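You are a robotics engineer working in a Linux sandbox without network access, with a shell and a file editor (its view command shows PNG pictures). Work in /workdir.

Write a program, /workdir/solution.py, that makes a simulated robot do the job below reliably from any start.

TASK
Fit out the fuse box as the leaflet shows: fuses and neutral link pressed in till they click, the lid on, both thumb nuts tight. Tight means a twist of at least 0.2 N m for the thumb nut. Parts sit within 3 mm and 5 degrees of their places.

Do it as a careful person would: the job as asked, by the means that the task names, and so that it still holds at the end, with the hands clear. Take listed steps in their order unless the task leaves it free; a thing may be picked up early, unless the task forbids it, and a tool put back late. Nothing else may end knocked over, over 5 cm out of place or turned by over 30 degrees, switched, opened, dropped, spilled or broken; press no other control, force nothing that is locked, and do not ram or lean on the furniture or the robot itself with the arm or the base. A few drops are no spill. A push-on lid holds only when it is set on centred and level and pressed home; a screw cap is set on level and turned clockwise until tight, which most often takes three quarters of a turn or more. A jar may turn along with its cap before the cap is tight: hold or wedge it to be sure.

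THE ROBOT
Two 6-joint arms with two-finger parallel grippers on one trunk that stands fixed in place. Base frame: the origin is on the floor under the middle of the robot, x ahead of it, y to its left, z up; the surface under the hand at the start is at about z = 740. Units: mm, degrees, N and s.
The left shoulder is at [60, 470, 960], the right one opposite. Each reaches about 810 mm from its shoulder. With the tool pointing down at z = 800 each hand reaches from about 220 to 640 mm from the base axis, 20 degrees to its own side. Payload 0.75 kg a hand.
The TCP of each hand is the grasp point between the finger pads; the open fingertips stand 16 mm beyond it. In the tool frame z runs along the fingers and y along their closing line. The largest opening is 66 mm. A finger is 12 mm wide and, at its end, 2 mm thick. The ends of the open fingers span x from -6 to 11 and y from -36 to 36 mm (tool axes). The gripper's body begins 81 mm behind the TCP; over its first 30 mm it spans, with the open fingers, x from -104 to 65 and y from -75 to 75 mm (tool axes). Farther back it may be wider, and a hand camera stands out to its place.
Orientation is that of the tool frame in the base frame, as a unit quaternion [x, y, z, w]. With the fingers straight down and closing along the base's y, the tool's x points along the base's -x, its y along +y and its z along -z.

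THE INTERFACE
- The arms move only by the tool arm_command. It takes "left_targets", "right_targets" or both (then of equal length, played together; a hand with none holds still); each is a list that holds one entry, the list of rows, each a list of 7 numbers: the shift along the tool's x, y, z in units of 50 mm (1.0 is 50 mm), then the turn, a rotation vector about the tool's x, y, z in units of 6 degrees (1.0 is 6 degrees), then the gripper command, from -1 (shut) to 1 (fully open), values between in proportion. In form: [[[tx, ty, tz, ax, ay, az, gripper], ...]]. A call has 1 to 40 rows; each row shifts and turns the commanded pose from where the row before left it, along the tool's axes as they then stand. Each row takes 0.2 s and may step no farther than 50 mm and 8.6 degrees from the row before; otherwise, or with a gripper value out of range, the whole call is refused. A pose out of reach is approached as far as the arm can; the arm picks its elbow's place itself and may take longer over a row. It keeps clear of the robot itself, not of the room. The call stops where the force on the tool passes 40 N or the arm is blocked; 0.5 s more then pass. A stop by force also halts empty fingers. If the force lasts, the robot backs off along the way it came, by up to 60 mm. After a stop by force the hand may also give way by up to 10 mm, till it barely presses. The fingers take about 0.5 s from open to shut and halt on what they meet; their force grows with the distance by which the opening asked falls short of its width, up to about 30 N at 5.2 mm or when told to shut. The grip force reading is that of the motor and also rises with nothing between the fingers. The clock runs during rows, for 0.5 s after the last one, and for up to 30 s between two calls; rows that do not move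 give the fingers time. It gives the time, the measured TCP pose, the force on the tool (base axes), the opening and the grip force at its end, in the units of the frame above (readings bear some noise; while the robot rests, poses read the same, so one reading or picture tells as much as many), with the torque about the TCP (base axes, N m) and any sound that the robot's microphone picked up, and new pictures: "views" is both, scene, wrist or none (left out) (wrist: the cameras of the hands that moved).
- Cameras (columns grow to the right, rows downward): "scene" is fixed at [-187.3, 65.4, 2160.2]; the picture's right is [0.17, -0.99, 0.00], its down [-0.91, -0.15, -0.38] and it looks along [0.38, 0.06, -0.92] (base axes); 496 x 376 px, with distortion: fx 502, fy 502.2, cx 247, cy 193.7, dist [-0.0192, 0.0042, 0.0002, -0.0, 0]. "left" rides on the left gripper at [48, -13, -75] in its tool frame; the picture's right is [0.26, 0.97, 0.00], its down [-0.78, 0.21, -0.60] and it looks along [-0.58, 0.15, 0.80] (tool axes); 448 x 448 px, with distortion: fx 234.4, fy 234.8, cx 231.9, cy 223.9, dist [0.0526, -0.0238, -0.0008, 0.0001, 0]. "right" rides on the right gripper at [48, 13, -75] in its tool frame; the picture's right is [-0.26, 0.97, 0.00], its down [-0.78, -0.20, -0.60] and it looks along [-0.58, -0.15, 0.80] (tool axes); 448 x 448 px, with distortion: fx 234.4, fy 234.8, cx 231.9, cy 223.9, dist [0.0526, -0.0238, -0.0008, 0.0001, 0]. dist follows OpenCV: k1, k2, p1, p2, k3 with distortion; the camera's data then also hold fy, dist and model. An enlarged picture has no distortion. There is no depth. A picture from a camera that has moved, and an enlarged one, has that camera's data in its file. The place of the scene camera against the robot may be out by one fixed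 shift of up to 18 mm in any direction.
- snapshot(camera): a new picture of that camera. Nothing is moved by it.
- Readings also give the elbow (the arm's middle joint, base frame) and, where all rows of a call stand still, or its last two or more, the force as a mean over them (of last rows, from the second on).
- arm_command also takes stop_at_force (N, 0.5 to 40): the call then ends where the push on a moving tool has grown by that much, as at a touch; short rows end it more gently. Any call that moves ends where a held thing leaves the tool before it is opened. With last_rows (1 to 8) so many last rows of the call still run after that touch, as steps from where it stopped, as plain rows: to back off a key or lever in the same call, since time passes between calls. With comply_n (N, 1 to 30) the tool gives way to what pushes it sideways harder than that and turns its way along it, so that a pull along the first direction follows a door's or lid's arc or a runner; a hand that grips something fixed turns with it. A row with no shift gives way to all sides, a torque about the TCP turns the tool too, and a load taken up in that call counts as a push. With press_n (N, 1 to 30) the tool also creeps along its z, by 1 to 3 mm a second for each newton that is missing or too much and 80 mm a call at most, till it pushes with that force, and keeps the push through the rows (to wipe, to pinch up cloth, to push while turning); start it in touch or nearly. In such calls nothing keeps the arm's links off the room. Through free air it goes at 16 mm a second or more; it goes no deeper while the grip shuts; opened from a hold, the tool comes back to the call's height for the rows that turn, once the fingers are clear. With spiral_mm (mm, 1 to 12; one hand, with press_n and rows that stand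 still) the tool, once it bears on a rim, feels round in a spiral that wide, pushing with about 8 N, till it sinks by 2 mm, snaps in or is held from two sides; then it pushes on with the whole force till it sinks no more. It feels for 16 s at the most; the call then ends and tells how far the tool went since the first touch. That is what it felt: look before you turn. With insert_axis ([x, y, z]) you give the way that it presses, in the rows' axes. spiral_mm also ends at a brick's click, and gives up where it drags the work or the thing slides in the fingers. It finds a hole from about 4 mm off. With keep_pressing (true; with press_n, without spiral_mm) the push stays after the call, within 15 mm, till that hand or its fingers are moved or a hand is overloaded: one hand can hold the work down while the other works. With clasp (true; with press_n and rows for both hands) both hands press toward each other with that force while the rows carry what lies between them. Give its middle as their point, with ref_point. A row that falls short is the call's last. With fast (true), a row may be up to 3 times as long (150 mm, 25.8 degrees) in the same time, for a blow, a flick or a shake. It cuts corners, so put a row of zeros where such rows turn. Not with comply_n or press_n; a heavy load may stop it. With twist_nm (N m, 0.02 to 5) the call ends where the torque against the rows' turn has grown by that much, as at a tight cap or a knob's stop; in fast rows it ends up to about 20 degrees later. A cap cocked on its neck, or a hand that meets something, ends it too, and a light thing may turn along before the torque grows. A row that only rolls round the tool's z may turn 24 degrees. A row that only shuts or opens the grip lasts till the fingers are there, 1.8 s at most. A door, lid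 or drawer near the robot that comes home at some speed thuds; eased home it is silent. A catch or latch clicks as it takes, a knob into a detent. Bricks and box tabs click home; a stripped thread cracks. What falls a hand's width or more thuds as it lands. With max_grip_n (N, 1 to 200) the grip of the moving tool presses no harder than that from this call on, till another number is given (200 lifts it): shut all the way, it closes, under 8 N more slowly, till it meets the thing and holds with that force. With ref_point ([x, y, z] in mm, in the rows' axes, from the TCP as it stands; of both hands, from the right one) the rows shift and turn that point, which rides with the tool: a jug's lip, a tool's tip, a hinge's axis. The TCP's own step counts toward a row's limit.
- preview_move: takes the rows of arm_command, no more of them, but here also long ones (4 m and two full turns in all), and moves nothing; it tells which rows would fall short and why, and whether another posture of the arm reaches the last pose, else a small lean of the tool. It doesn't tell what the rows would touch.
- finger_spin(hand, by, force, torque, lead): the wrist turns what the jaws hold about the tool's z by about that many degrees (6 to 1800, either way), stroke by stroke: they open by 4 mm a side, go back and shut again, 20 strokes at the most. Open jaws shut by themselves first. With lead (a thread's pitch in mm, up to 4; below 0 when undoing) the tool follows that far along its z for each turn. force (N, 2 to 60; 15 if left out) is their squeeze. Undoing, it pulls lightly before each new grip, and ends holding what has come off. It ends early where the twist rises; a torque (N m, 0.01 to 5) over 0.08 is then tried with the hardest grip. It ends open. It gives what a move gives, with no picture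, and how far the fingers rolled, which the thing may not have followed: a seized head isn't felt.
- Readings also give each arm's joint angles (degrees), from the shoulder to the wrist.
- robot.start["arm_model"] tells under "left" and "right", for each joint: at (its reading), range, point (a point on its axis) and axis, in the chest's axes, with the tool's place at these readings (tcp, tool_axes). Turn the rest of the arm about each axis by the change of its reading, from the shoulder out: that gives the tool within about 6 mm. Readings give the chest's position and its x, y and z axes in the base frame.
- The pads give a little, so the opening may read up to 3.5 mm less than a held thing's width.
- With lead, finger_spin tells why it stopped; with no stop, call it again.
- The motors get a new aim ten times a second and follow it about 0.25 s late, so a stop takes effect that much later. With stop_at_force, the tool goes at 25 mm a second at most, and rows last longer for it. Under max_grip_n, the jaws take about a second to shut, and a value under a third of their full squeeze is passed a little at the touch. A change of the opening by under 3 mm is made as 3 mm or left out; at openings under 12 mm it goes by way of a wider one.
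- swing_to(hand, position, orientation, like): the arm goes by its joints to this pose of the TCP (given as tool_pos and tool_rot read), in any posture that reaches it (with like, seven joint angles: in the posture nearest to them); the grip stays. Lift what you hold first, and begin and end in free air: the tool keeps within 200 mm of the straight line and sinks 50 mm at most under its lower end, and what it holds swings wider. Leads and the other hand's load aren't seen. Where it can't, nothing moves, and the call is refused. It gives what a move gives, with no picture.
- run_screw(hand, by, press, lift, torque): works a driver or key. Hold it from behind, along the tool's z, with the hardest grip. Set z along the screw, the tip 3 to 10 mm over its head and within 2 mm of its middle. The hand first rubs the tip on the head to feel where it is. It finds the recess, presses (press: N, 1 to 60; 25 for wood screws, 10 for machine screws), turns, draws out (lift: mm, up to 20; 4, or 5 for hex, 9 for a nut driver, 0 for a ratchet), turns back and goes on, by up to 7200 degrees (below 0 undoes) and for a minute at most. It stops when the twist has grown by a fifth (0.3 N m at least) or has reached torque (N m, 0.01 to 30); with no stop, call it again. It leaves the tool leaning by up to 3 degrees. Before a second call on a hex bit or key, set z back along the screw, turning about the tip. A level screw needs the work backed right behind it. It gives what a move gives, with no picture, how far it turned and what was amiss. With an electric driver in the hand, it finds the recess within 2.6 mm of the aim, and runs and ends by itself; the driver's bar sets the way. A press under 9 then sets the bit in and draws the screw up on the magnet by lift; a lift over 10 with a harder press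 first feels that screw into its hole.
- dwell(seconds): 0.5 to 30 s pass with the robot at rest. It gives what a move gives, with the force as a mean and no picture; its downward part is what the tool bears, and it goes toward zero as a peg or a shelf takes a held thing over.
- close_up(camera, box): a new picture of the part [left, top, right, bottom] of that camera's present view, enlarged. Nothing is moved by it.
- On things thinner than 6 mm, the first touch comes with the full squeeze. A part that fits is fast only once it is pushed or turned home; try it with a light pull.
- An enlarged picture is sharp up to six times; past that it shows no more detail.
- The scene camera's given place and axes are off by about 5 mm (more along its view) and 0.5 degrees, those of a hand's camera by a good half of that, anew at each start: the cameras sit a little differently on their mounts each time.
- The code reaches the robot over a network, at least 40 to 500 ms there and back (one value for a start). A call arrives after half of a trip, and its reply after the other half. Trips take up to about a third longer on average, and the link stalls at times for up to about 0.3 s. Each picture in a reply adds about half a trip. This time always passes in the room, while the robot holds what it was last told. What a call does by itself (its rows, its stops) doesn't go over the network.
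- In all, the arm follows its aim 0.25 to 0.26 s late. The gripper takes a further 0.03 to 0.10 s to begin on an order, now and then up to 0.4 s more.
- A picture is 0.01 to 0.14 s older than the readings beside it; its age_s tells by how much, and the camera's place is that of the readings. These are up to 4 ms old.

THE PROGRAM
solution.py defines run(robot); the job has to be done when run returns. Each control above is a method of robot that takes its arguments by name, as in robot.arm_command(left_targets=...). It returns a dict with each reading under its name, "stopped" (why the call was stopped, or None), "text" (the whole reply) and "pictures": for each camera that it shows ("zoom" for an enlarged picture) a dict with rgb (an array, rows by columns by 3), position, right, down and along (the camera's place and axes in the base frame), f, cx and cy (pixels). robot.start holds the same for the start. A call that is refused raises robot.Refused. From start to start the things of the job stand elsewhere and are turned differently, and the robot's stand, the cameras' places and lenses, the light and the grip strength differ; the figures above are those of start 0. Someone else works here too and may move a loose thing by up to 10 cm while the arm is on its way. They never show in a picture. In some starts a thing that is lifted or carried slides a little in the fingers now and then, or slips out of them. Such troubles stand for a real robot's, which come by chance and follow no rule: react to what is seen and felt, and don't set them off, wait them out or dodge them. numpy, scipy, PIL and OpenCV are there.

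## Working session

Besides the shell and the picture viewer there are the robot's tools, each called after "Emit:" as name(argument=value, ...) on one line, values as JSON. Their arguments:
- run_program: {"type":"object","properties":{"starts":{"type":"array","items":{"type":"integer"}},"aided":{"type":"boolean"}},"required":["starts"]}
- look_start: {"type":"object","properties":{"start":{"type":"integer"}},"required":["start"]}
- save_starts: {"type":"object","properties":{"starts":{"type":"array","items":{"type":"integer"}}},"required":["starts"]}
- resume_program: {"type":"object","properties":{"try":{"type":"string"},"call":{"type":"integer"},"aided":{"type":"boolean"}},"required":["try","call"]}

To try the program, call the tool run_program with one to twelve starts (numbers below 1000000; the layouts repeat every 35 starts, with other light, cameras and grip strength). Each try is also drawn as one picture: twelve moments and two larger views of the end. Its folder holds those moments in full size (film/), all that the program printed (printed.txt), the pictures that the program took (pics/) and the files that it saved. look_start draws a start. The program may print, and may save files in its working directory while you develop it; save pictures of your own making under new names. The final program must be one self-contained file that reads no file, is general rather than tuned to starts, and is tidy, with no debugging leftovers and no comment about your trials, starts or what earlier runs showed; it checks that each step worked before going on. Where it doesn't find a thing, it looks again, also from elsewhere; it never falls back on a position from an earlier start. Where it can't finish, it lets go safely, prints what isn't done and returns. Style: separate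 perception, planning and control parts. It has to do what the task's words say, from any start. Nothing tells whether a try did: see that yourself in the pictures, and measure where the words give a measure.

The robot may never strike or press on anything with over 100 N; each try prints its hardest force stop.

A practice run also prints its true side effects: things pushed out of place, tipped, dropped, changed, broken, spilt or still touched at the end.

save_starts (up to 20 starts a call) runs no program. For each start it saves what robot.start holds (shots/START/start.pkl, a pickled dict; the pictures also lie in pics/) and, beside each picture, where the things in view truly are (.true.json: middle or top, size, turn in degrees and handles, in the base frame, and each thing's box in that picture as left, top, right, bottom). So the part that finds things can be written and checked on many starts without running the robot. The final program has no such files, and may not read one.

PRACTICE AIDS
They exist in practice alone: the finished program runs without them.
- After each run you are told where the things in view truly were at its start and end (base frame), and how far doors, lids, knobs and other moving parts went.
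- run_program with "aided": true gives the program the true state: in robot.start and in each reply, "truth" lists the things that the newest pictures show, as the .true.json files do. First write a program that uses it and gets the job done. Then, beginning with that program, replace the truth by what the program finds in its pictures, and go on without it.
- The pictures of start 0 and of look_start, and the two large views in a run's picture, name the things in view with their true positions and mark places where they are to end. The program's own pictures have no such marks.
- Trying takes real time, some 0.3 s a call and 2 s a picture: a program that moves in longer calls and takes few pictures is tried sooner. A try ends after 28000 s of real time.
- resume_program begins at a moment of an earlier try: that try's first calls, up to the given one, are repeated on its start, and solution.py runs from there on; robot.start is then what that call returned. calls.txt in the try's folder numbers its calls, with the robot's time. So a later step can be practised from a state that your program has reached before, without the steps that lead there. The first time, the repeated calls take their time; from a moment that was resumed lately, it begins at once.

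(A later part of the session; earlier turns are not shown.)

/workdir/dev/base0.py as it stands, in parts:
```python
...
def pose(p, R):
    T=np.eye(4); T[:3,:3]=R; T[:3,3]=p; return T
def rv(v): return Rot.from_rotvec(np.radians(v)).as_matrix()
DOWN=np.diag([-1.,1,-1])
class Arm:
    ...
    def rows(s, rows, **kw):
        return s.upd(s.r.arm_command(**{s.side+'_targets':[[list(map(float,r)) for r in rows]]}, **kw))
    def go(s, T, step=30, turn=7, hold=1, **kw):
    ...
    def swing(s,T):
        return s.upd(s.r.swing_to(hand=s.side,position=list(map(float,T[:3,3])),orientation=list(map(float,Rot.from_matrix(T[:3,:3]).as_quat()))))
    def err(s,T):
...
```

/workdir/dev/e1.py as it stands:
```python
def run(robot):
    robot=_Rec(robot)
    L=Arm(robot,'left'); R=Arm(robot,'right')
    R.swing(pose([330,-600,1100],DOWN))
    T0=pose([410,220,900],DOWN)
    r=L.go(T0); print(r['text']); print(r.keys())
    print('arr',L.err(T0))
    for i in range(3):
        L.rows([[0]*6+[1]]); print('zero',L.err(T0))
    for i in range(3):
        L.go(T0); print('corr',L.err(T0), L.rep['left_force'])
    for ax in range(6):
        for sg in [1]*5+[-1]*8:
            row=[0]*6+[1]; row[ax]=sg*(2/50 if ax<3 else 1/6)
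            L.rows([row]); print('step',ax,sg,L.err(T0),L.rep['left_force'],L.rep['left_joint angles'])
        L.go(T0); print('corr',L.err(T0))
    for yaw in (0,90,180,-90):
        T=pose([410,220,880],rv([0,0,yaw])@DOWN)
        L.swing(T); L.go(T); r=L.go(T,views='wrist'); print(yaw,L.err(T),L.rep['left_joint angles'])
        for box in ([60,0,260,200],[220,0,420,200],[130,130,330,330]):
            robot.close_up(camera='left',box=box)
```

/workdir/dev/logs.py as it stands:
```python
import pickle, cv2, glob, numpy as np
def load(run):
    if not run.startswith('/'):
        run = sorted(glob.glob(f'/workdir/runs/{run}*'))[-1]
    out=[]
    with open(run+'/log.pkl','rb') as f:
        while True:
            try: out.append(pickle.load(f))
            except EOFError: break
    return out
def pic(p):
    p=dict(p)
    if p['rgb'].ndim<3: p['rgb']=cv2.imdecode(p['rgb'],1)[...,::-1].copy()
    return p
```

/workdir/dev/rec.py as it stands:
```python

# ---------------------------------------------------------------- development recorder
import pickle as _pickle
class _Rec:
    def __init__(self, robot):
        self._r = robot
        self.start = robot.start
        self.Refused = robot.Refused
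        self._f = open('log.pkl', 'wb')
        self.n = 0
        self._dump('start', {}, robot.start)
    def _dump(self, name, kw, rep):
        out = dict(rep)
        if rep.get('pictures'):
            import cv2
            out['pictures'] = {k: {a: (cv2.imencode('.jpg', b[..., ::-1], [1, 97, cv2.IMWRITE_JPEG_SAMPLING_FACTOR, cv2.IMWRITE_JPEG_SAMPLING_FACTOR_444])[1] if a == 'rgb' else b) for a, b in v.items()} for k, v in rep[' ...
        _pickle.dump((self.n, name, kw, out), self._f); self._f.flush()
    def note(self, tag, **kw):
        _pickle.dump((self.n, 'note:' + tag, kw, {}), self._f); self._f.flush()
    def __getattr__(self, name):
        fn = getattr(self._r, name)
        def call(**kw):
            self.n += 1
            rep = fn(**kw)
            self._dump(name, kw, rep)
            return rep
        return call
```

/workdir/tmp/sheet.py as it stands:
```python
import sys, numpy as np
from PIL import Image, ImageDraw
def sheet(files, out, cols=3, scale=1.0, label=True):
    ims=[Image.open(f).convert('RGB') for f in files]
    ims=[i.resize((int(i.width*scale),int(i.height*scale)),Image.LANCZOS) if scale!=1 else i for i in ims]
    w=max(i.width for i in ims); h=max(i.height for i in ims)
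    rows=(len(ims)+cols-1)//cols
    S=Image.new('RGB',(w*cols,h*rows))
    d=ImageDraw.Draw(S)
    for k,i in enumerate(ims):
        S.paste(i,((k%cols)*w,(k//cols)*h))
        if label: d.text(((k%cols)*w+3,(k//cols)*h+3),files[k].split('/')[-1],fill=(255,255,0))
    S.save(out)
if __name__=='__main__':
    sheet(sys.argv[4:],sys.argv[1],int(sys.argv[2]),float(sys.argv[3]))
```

View /workdir/tmp/a.png

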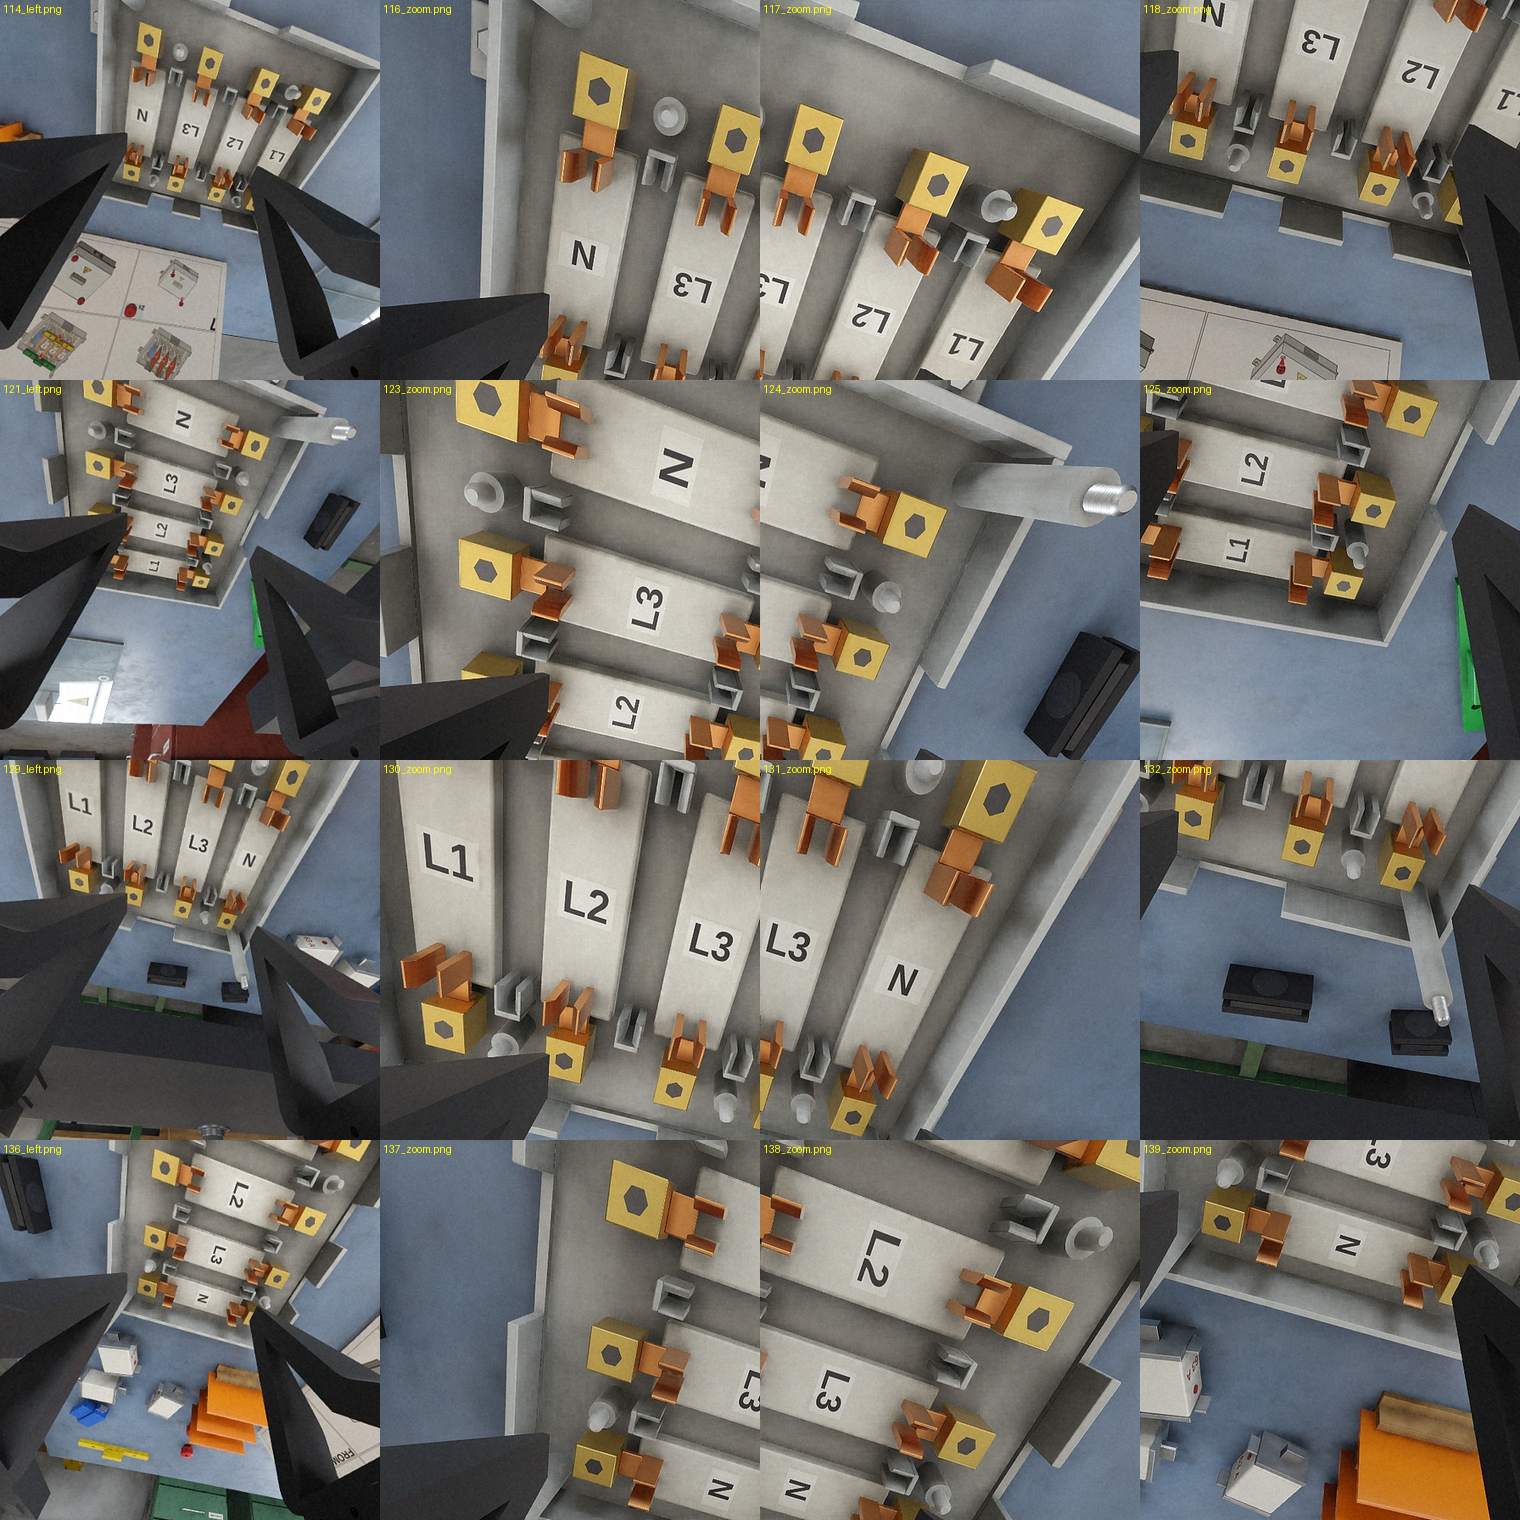

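```bash
cd /workdir; cat > dev/kin0.py <<'EOF'
import numpy as np
from scipy.spatial.transform import Rotation as Rot
from base0 import pose, rv
def expm(axis, point, deg):
    R=rv(np.asarray(axis)*deg); return pose(point-R@point,R)
class Kin:
    def __init__(s, start, side):
        m=start['arm_model'][side]; k=[0,1,3,4,5,6]
        s.at=np.array(m['at'])[k]; s.axis=np.array(m['axis'])[k]; s.axis/=np.linalg.norm(s.axis,axis=1)[:,None]
        s.point=np.array(m['point'])[k]+np.array(start['chest position'])
        s.T0=pose(np.array(m['tcp'])+start['chest position'], Rot.from_matrix(np.array(m['tool_axes']).T).as_matrix())
    def fk(s,q,jac=False):
        T=np.eye(4); ax=[];pt=[]
        for i in range(6):
            ax.append(T[:3,:3]@s.axis[i]); pt.append(T[:3,:3]@s.point[i]+T[:3,3])
            T=T@expm(s.axis[i],s.point[i],q[i]-s.at[i])
        T=T@s.T0
        if not jac: return T
        ax=np.array(ax);pt=np.array(pt)
        return T,np.vstack([np.cross(ax,T[:3,3]-pt).T*np.pi/180,ax.T])
    def ik(s,T,q):
        q=np.array(q,float)
        for _ in range(20):
            F,J=s.fk(q,True)
            e=np.r_[T[:3,3]-F[:3,3],Rot.from_matrix(T[:3,:3]@F[:3,:3].T).as_rotvec(degrees=True)]
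            q+=np.linalg.solve(J,e)
            if np.abs(e).max()<1e-4: break
        return q
EOF
cat > dev/a1.py <<'EOF'
import sys; sys.path.insert(0,'/workdir/dev')
from logs import *; from base0 import *; from kin0 import *
log=load('004'); st=log[0][3]; K=Kin(st,'left')
print(st['arm_model']['left']['tool_axes'], K.T0)
def meas(r): return pose(r['left_tool_pos'],Rot.from_quat(r['left_tool_rot']).as_matrix())
C=meas(st); data=[]
for n,name,kw,r in log[1:]:
    if name=='arm_command':
        for row in kw['left_targets'][0]:
            C=C@pose(np.array(row[:3])*50,rv(np.array(row[3:6])*6))
    elif name=='swing_to' and kw['hand']=='left':
        C=pose(kw['position'],Rot.from_quat(kw['orientation']).as_matrix())
    else: continue
    q=np.array(r['left_joint angles'])[[0,1,3,4,5,6]]
    qm=K.ik(meas(r),q); qc=K.ik(C,q); T,J=K.fk(qm,True)
    F=np.r_[r['left_force'],r['left_torque']]
    tau=J[:3].T@F[:3]*180/np.pi/1000+J[3:].T@F[3:]
    data.append(np.r_[qm,qc,tau,q])
data=np.array(data)
np.save('/workdir/tmp/d1.npy',data)
print((data[:,:6]-data[:,18:]).mean(0),(data[:,:6]-data[:,18:]).std(0))
e=data[:,6:12]-data[:,:6]
for j in range(6):
    A=np.c_[e[:85,j],np.ones(85)]; c=np.linalg.lstsq(A,data[:85,12+j],rcond=None)[0]
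    print(j,'tau=',c,'res',np.std(A@c-data[:85,12+j]),'range',e[:85,j].min(),e[:85,j].max())
print(e[-12:]); print(data[-12:,12:18])
import cv2
im=np.full((6*170,1300,3),255,np.uint8)
for j in range(6):
    for col,v in (((255,0,0),data[:,6+j]),((0,0,255),data[:,j])):
        v=v[:86]-data[:86,j].mean(); sc=80/max(1,np.abs(data[:86,6+j]-data[:86,j].mean()).max())
        pts=np.c_[np.arange(86)*15+5,j*170+85-v*sc].astype(np.int32); cv2.polylines(im,[pts],False,col,1,16)
        for p in pts: cv2.circle(im,tuple(map(int,p)),2,col,-1)
    cv2.putText(im,f'J{j} +-{80/sc:.1f}',(5,j*170+15),0,0.5,(0,0,0))
cv2.imwrite('/workdir/tmp/a.png',im)
EOF
python3 dev/a1.py
```

```text
[[-0.9999, 0.0039, 0.0118], [0.004, 0.9999, 0.0115], [-0.0117, 0.0115, -0.9999]] [[ -1.     0.    -0.01 330.3 ]
 [  0.     1.     0.01 123.3 ]
 [  0.01   0.01  -1.   992.3 ]
 [  0.     0.     0.     1.  ]]
[ 0.04 -0.01  0.03  0.02 -0.02  0.03] [0.05 0.05 0.07 0.07 0.07 0.07]
0 tau= [-0.35  0.04] res 0.24042386998325485 range -0.35682192290781245 0.39532861229221794
1 tau= [-0.24  0.22] res 0.7928303153255721 range -1.3395825259155991 0.5815714683666329
2 tau= [-4.11  0.07] res 0.9465896606456113 range -0.8374066733877754 0.877975142736986
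3 tau= [-0.12 -0.03] res 0.10075282465828014 range -0.7945455596497086 0.09245039249685383
4 tau= [2.91 0.  ] res 0.871870882743011 range -0.5376508153861437 0.6399888929888249
5 tau= [-0.01 -0.  ] res 0.023602894569566865 range -0.5378769733956261 0.7729222966843494
[[-0.05 -0.17 -0.09 -0.12 -0.09  0.23]
 [ 0.03 -0.43 -0.23 -0.13 -0.1   0.44]
 [ 0.11 -0.77 -0.27  0.05 -0.27 -0.04]
 [ 0.   -0.29 -0.18 -0.09  0.22  0.2 ]
 [-0.01 -0.63 -0.37 -0.    0.3  -0.01]
 [-0.06 -0.93 -0.57  0.14  0.01 -0.29]
 [-0.   -0.46 -0.12  0.09  0.1  -0.5 ]
 [ 0.03 -0.81 -0.4   0.03  0.06 -0.1 ]
 [ 0.   -1.14 -0.66  0.12  0.18 -0.06]
 [-0.01 -0.38 -0.14  0.09  0.07  0.27]
 [-0.03 -0.75 -0.36  0.19  0.09  0.05]
 [-0.01 -1.06 -0.67  0.19  0.01 -0.09]]
[[ 0.09 -1.8  -1.56  0.08 -0.2   0.  ]
 [-0.21 -0.64 -0.58 -0.09 -0.01  0.  ]
 [ 0.02  0.34  1.42  0.08  0.72 -0.  ]
 [-0.03 -1.03 -0.82  0.05 -0.16  0.01]
 [-0.11 -0.51 -1.    0.   -0.48  0.06]
 [-0.17  0.23  0.09 -0.06  0.13  0.02]
 [ 0.27 -1.12 -1.18  0.16 -0.19  0.02]
 [-0.2   0.31  0.4  -0.01 -0.01  0.04]
 [ 0.39  0.59  0.07  0.18 -0.32  0.  ]
 [-0.09 -1.26 -1.17  0.01 -0.15  0.02]
 [-0.11 -0.03  0.24 -0.05  0.06 -0.03]
 [ 0.1   0.97  1.05 -0.02  0.33  0.  ]]
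```

View /workdir/tmp/a.png

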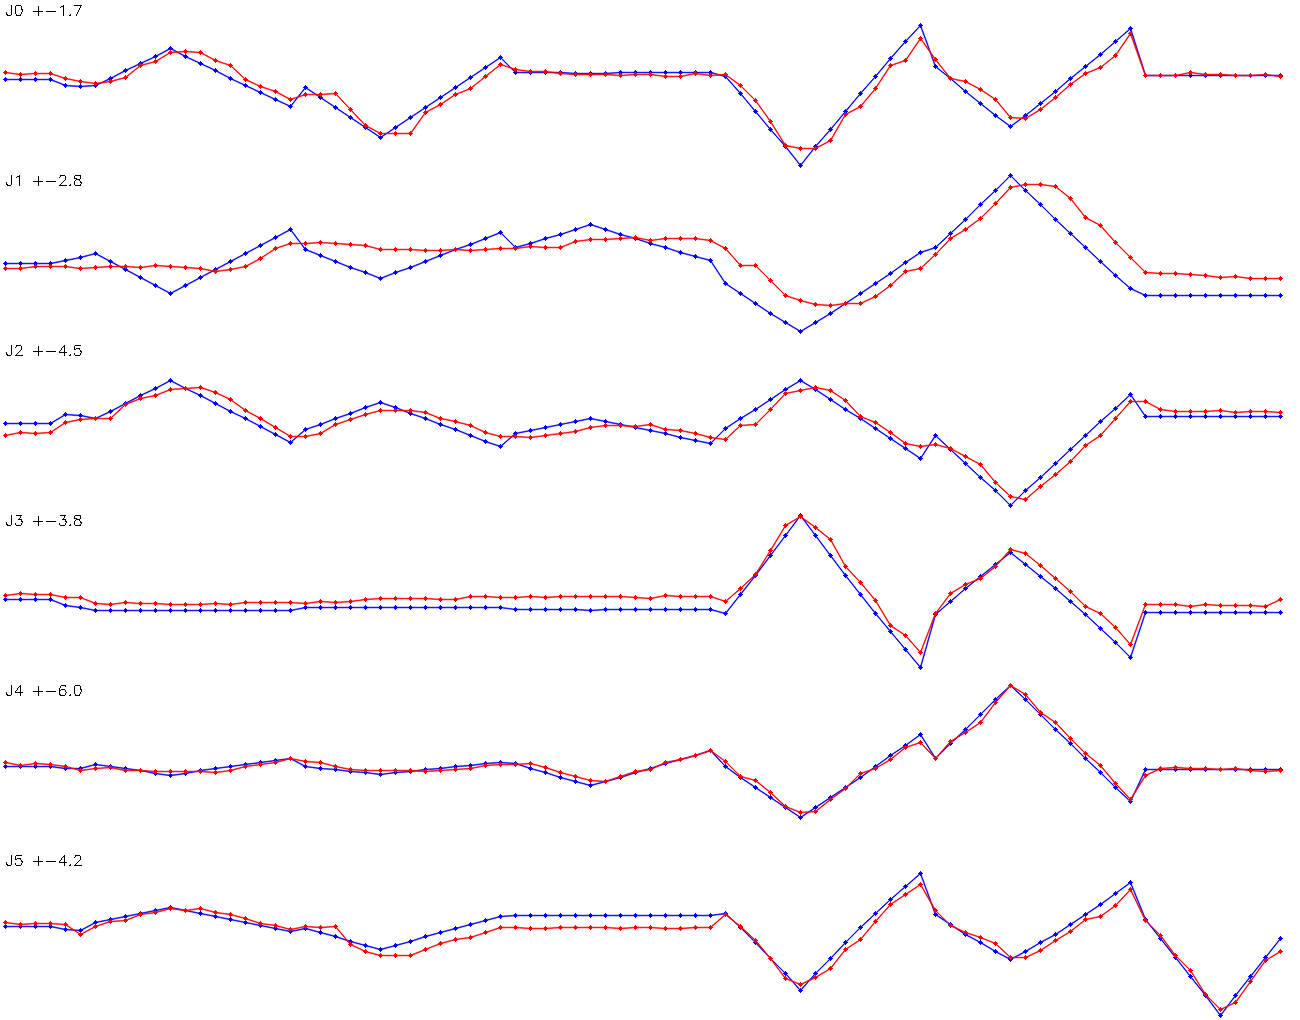

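```bash
cd /workdir
cat > dev/e2.py <<'EOF'
CAM={'left':(np.array([48,-13,-75.]),np.array([-0.58,0.15,0.80])),'right':(np.array([48,13,-75.]),np.array([-0.58,-0.15,0.80]))}
def zoom_at(robot,cam,pic,P,half):
    d=np.array(P)-pic['position']; z=d@pic['along']; u=pic['cx']+pic['f']*(d@pic['right'])/z; v=pic['cy']+pic['f']*(d@pic['down'])/z
    h=pic['f']*half/np.linalg.norm(d); H,W=pic['rgb'].shape[:2]
    u=np.clip(u,h,W-h); v=np.clip(v,h,H-h)
    return robot.close_up(camera=cam,box=[int(u-h),int(v-h),int(u+h),int(v+h)])
def run(robot):
    import time; t0=time.time()
    robot=_Rec(robot)
    L=Arm(robot,'left'); R=Arm(robot,'right')
    sc=robot.start['pictures']['scene']
    L.swing(pose([300,600,1100],DOWN))
    # gripper seen by the scene camera: horizontal, three rolls
    a=np.array(sc['along']); z=np.cross([1,0,0],a); z/=np.linalg.norm(z); z*=np.sign(z[1])
    for roll in (0,90,-90,180):
        x=-a; Rm=np.c_[x,np.cross(z,x),z]@rv([0,0,roll])
        try:
            R.swing(pose([300,0,1200],Rm))
        except robot.Refused as e:
            print(e); continue
        for g in (1,-1):
            R.g=g; R.rows([[0]*6+[g]]*4)
            robot.note('grip',roll=roll,g=g)
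            zoom_at(robot,'scene',sc,R.T[:3,3]-Rm[:,2]*35,70)
            if g==1: zoom_at(robot,'scene',sc,R.T[:3,3]-Rm[:,2]*100,150)
        R.g=1; R.rows([[0]*6+[1]]*4)
    R.swing(pose([330,-400,1050],DOWN))
    for A in (R,):
        for g in (1,0.3,-0.3,-1,1):
            A.g=g; r=A.rows([[0]*6+[g]]*5,views='wrist'); print(g,r[A.side+'_finger_gap'],list(r['pictures']))
            robot.snapshot(camera=A.side)
    # parts
    for A,P,half,yaws in ((R,[315,-29,754],55,(0,60,120,180)),(R,[291,-120,751],55,(0,60,120,180,-100)),(R,[346,-277,752],95,(0,70,150)),(R,[504,-196,750],25,(0,)),(R,[513,0,779],90,(-20,30,70)),
                          (L,[249,221,753],40,(0,-60,-110,-170)),(L,[240,114,753],40,(0,-70)),(L,[548,611,778],150,(0,70,-70))):
        if A is L and P[1]==221: R.swing(pose([330,-500,1100],DOWN))
        for yaw in yaws:
            Rm=rv([0,0,yaw])@DOWN
            h=110 if half<90 else (150 if half<140 else 200)
            p=np.array(P)+[0,0,h]+Rm[:,0]*(h*0.25)
            if A is R and P[0]==513: p=np.array([420,-90,900])
            try: A.swing(pose(p,Rm))
            except robot.Refused as e:
                print(e); continue
            r=robot.snapshot(camera=A.side)
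            robot.note('part',P=P)
            zoom_at(robot,A.side,r['pictures'][A.side],P,half*1.25)
    print(time.time()-t0)
EOF
cat dev/base0.py dev/rec.py dev/e2.py > solution.py
```

```text
(no output)
```

Emit:
run_program(starts=[0])

```text
start 0: the program ran to its end; ended at 163 s after 116 calls; force stops 0; side effects: none; picture: runs/005_start0/film.png
truly, at the start (base frame, mm): wide grommet middle [249.0, 221.0, 753.0], turned 95.0 degrees; narrow grommet middle [536.0, 386.0, 753.0], turned -31.0 degrees; narrow grommet middle [240.0, 114.0, 753.0], turned -75.0 degrees; partition middle [513.0, 58.0, 779.0], turned -90.0 degrees; partition middle [513.0, 13.0, 779.0], turned -90.0 degrees; partition middle [513.0, -29.0, 779.0], turned -90.0 degrees; terminal cover middle [346.0, -277.0, 752.0], turned -4.0 degrees; terminal cover middle [243.0, 390.0, 752.0], turned 118.0 degrees; box lid middle [548.0, 611.0, 778.0], turned -94.0 degrees; blade fuse middle [419.0, -23.0, 754.0], turned -17.0 degrees; blade fuse middle [343.0, 57.0, 754.0], turned -168.0 degrees; blade fuse middle [315.0, -29.0, 754.0], turned 89.0 degrees; neutral link middle [291.0, -120.0, 751.0], turned 144.0 degrees; thumb nut middle [492.0, -103.0, 750.0], turned 29.0 degrees; thumb nut middle [504.0, -196.0, 750.0], turned -104.0 degrees; leaflet middle [714.0, 134.0, 873.0], turned -91.0 degrees
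truly, at the end (base frame, mm): wide grommet middle [249.0, 221.0, 753.0], turned 95.0 degrees; narrow grommet middle [536.0, 386.0, 753.0], turned -31.0 degrees; narrow grommet middle [240.0, 114.0, 753.0], turned -75.0 degrees; partition middle [513.0, 58.0, 779.0], turned -90.0 degrees; partition middle [513.0, 13.0, 779.0], turned -90.0 degrees; partition middle [513.0, -29.0, 779.0], turned -90.0 degrees; terminal cover middle [346.0, -277.0, 752.0], turned -4.0 degrees; terminal cover middle [243.0, 390.0, 752.0], turned 118.0 degrees; box lid middle [548.0, 611.0, 778.0], turned -94.0 degrees; blade fuse middle [419.0, -23.0, 754.0], turned -17.0 degrees; blade fuse middle [343.0, 57.0, 754.0], turned -168.0 degrees; blade fuse middle [315.0, -29.0, 754.0], turned 89.0 degrees; neutral link middle [291.0, -120.0, 751.0], turned 144.0 degrees; thumb nut middle [492.0, -103.0, 750.0], turned 29.0 degrees; thumb nut middle [504.0, -196.0, 750.0], turned -104.0 degrees
1 65.8 ['right']
0.3 42.8 ['right']
-0.3 22.8 ['right']
-1 0.0 ['right']
1 65.8 ['right']
208.2719316482544
```

```bash
cd /workdir; cat runs/005*/printed.txt; P=runs/005_start0/pics; ls $P | grep png | tr '\n' ' '; python3 tmp/sheet.py tmp/a.png 3 1 $(ls $P/*zoom.png | head -12)
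```

```text
1 65.8 ['right']
0.3 42.8 ['right']
-0.3 22.8 ['right']
-1 0.0 ['right']
1 65.8 ['right']
208.2719316482544
000_left.png 000_right.png 000_scene.png 005_zoom.png 006_zoom.png 009_zoom.png 014_zoom.png 015_zoom.png 018_zoom.png 023_zoom.png 024_zoom.png 027_zoom.png 032_zoom.png 033_zoom.png 036_zoom.png 040_right.png 041_right.png 042_right.png 044_right.png 045_right.png 046_right.png 047_right.png 049_right.png 050_right.png 051_right.png 054_right.png 055_zoom.png 057_right.png 058_zoom.png 061_right.png 062_zoom.png 064_right.png 065_zoom.png 068_right.png 069_zoom.png 071_right.png 072_zoom.png 075_right.png 076_zoom.png 078_right.png 079_zoom.png 082_right.png 083_zoom.png 085_right.png 086_zoom.png 089_right.png 090_zoom.png 092_right.png 093_zoom.png 096_right.png 097_zoom.png 099_right.png 100_zoom.png 102_right.png 104_zoom.png 106_right.png 107_zoom.png 111_left.png 112_zoom.png 114_left.png 115_zoom.png 117_left.png 119_zoom.png 121_left.png 122_zoom.png 125_left.png 126_zoom.png 128_left.png 129_zoom.png 131_left.png 133_zoom.png 135_left.png 136_zoom.png 138_left.png 139_zoom.png 
```

View /workdir/tmp/a.png

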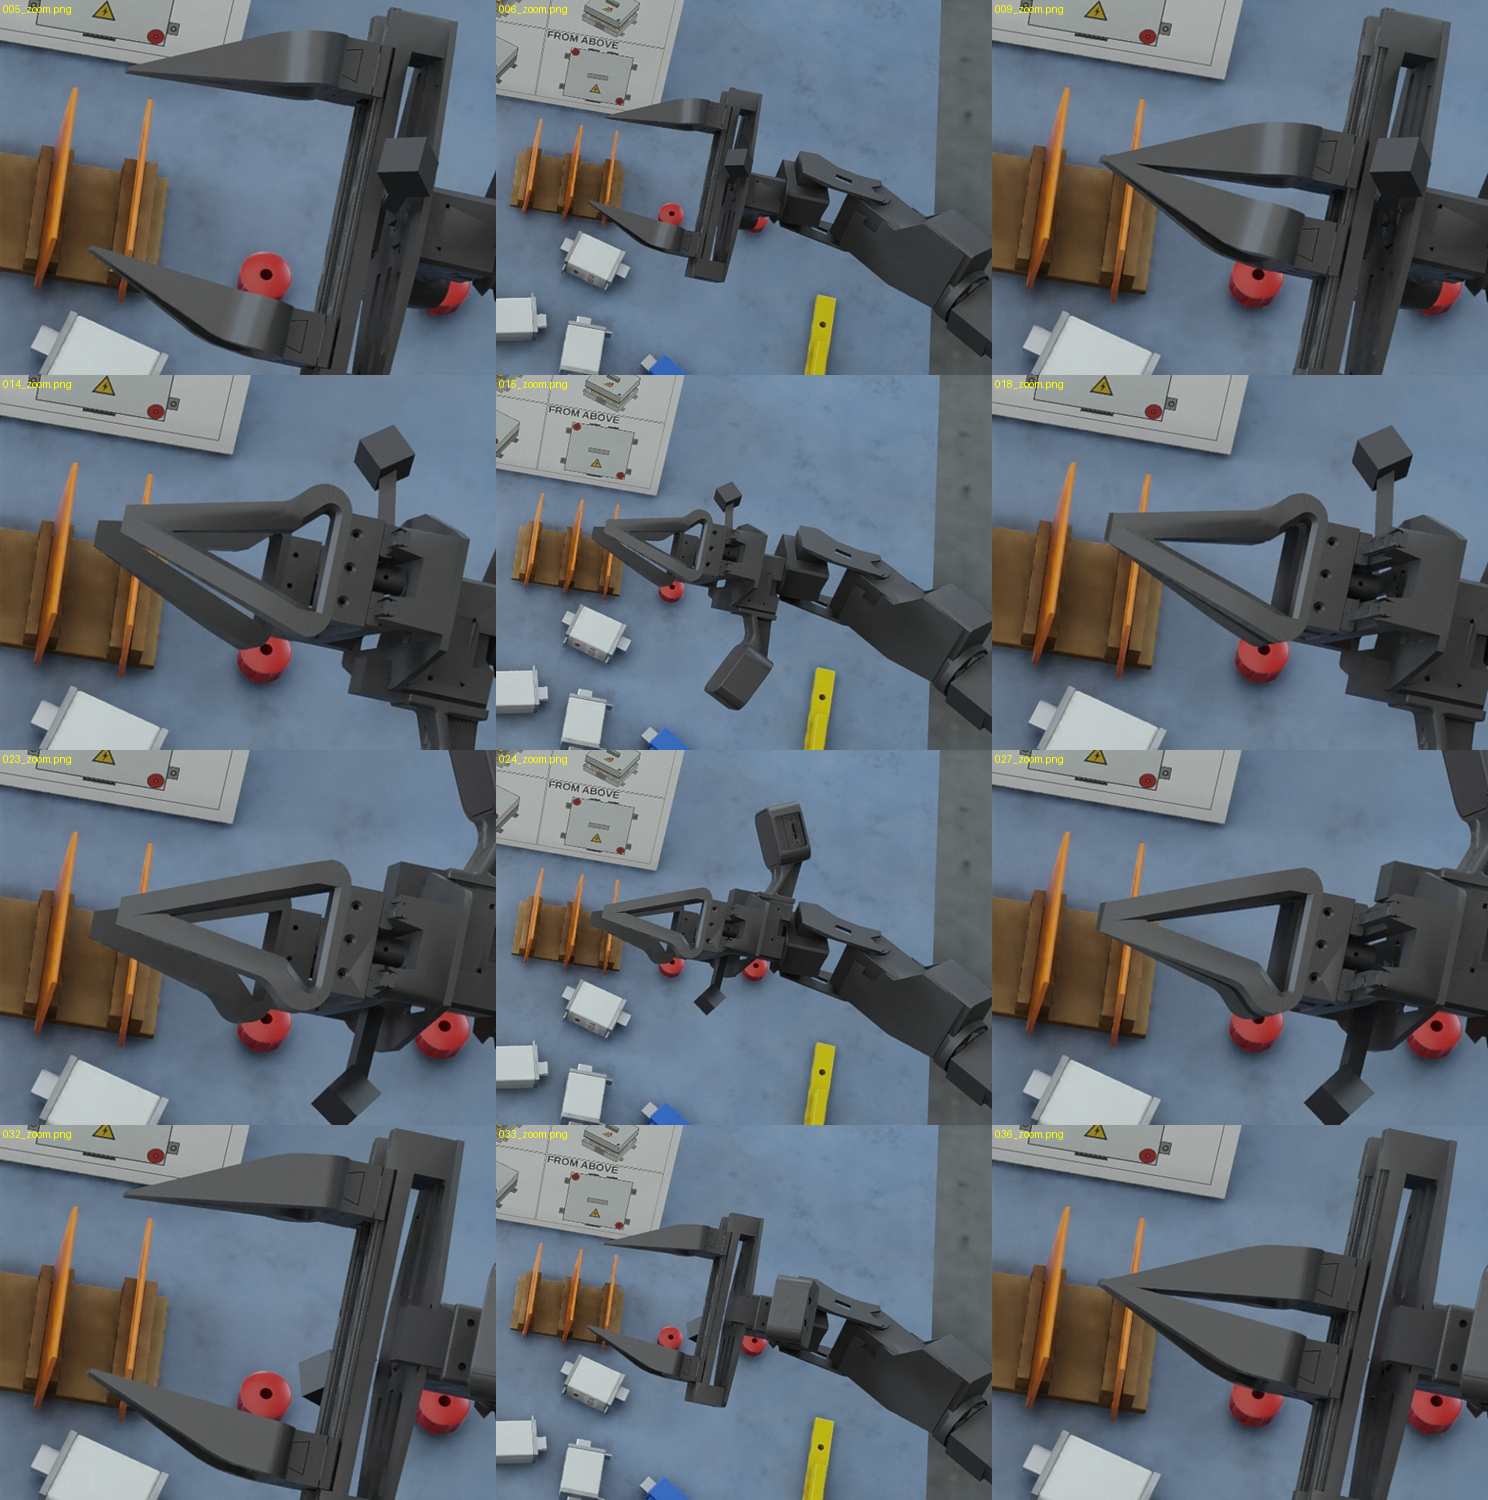

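```bash
cd /workdir; P=runs/005_start0/pics; python3 tmp/sheet.py tmp/a.png 4 0.85 $(ls $P/*zoom.png | tail -n +13 | head -12); python3 tmp/sheet.py tmp/b.png 4 0.85 $(ls $P/*zoom.png | tail -n +25 | head -13)
```

```text
(no output)
```

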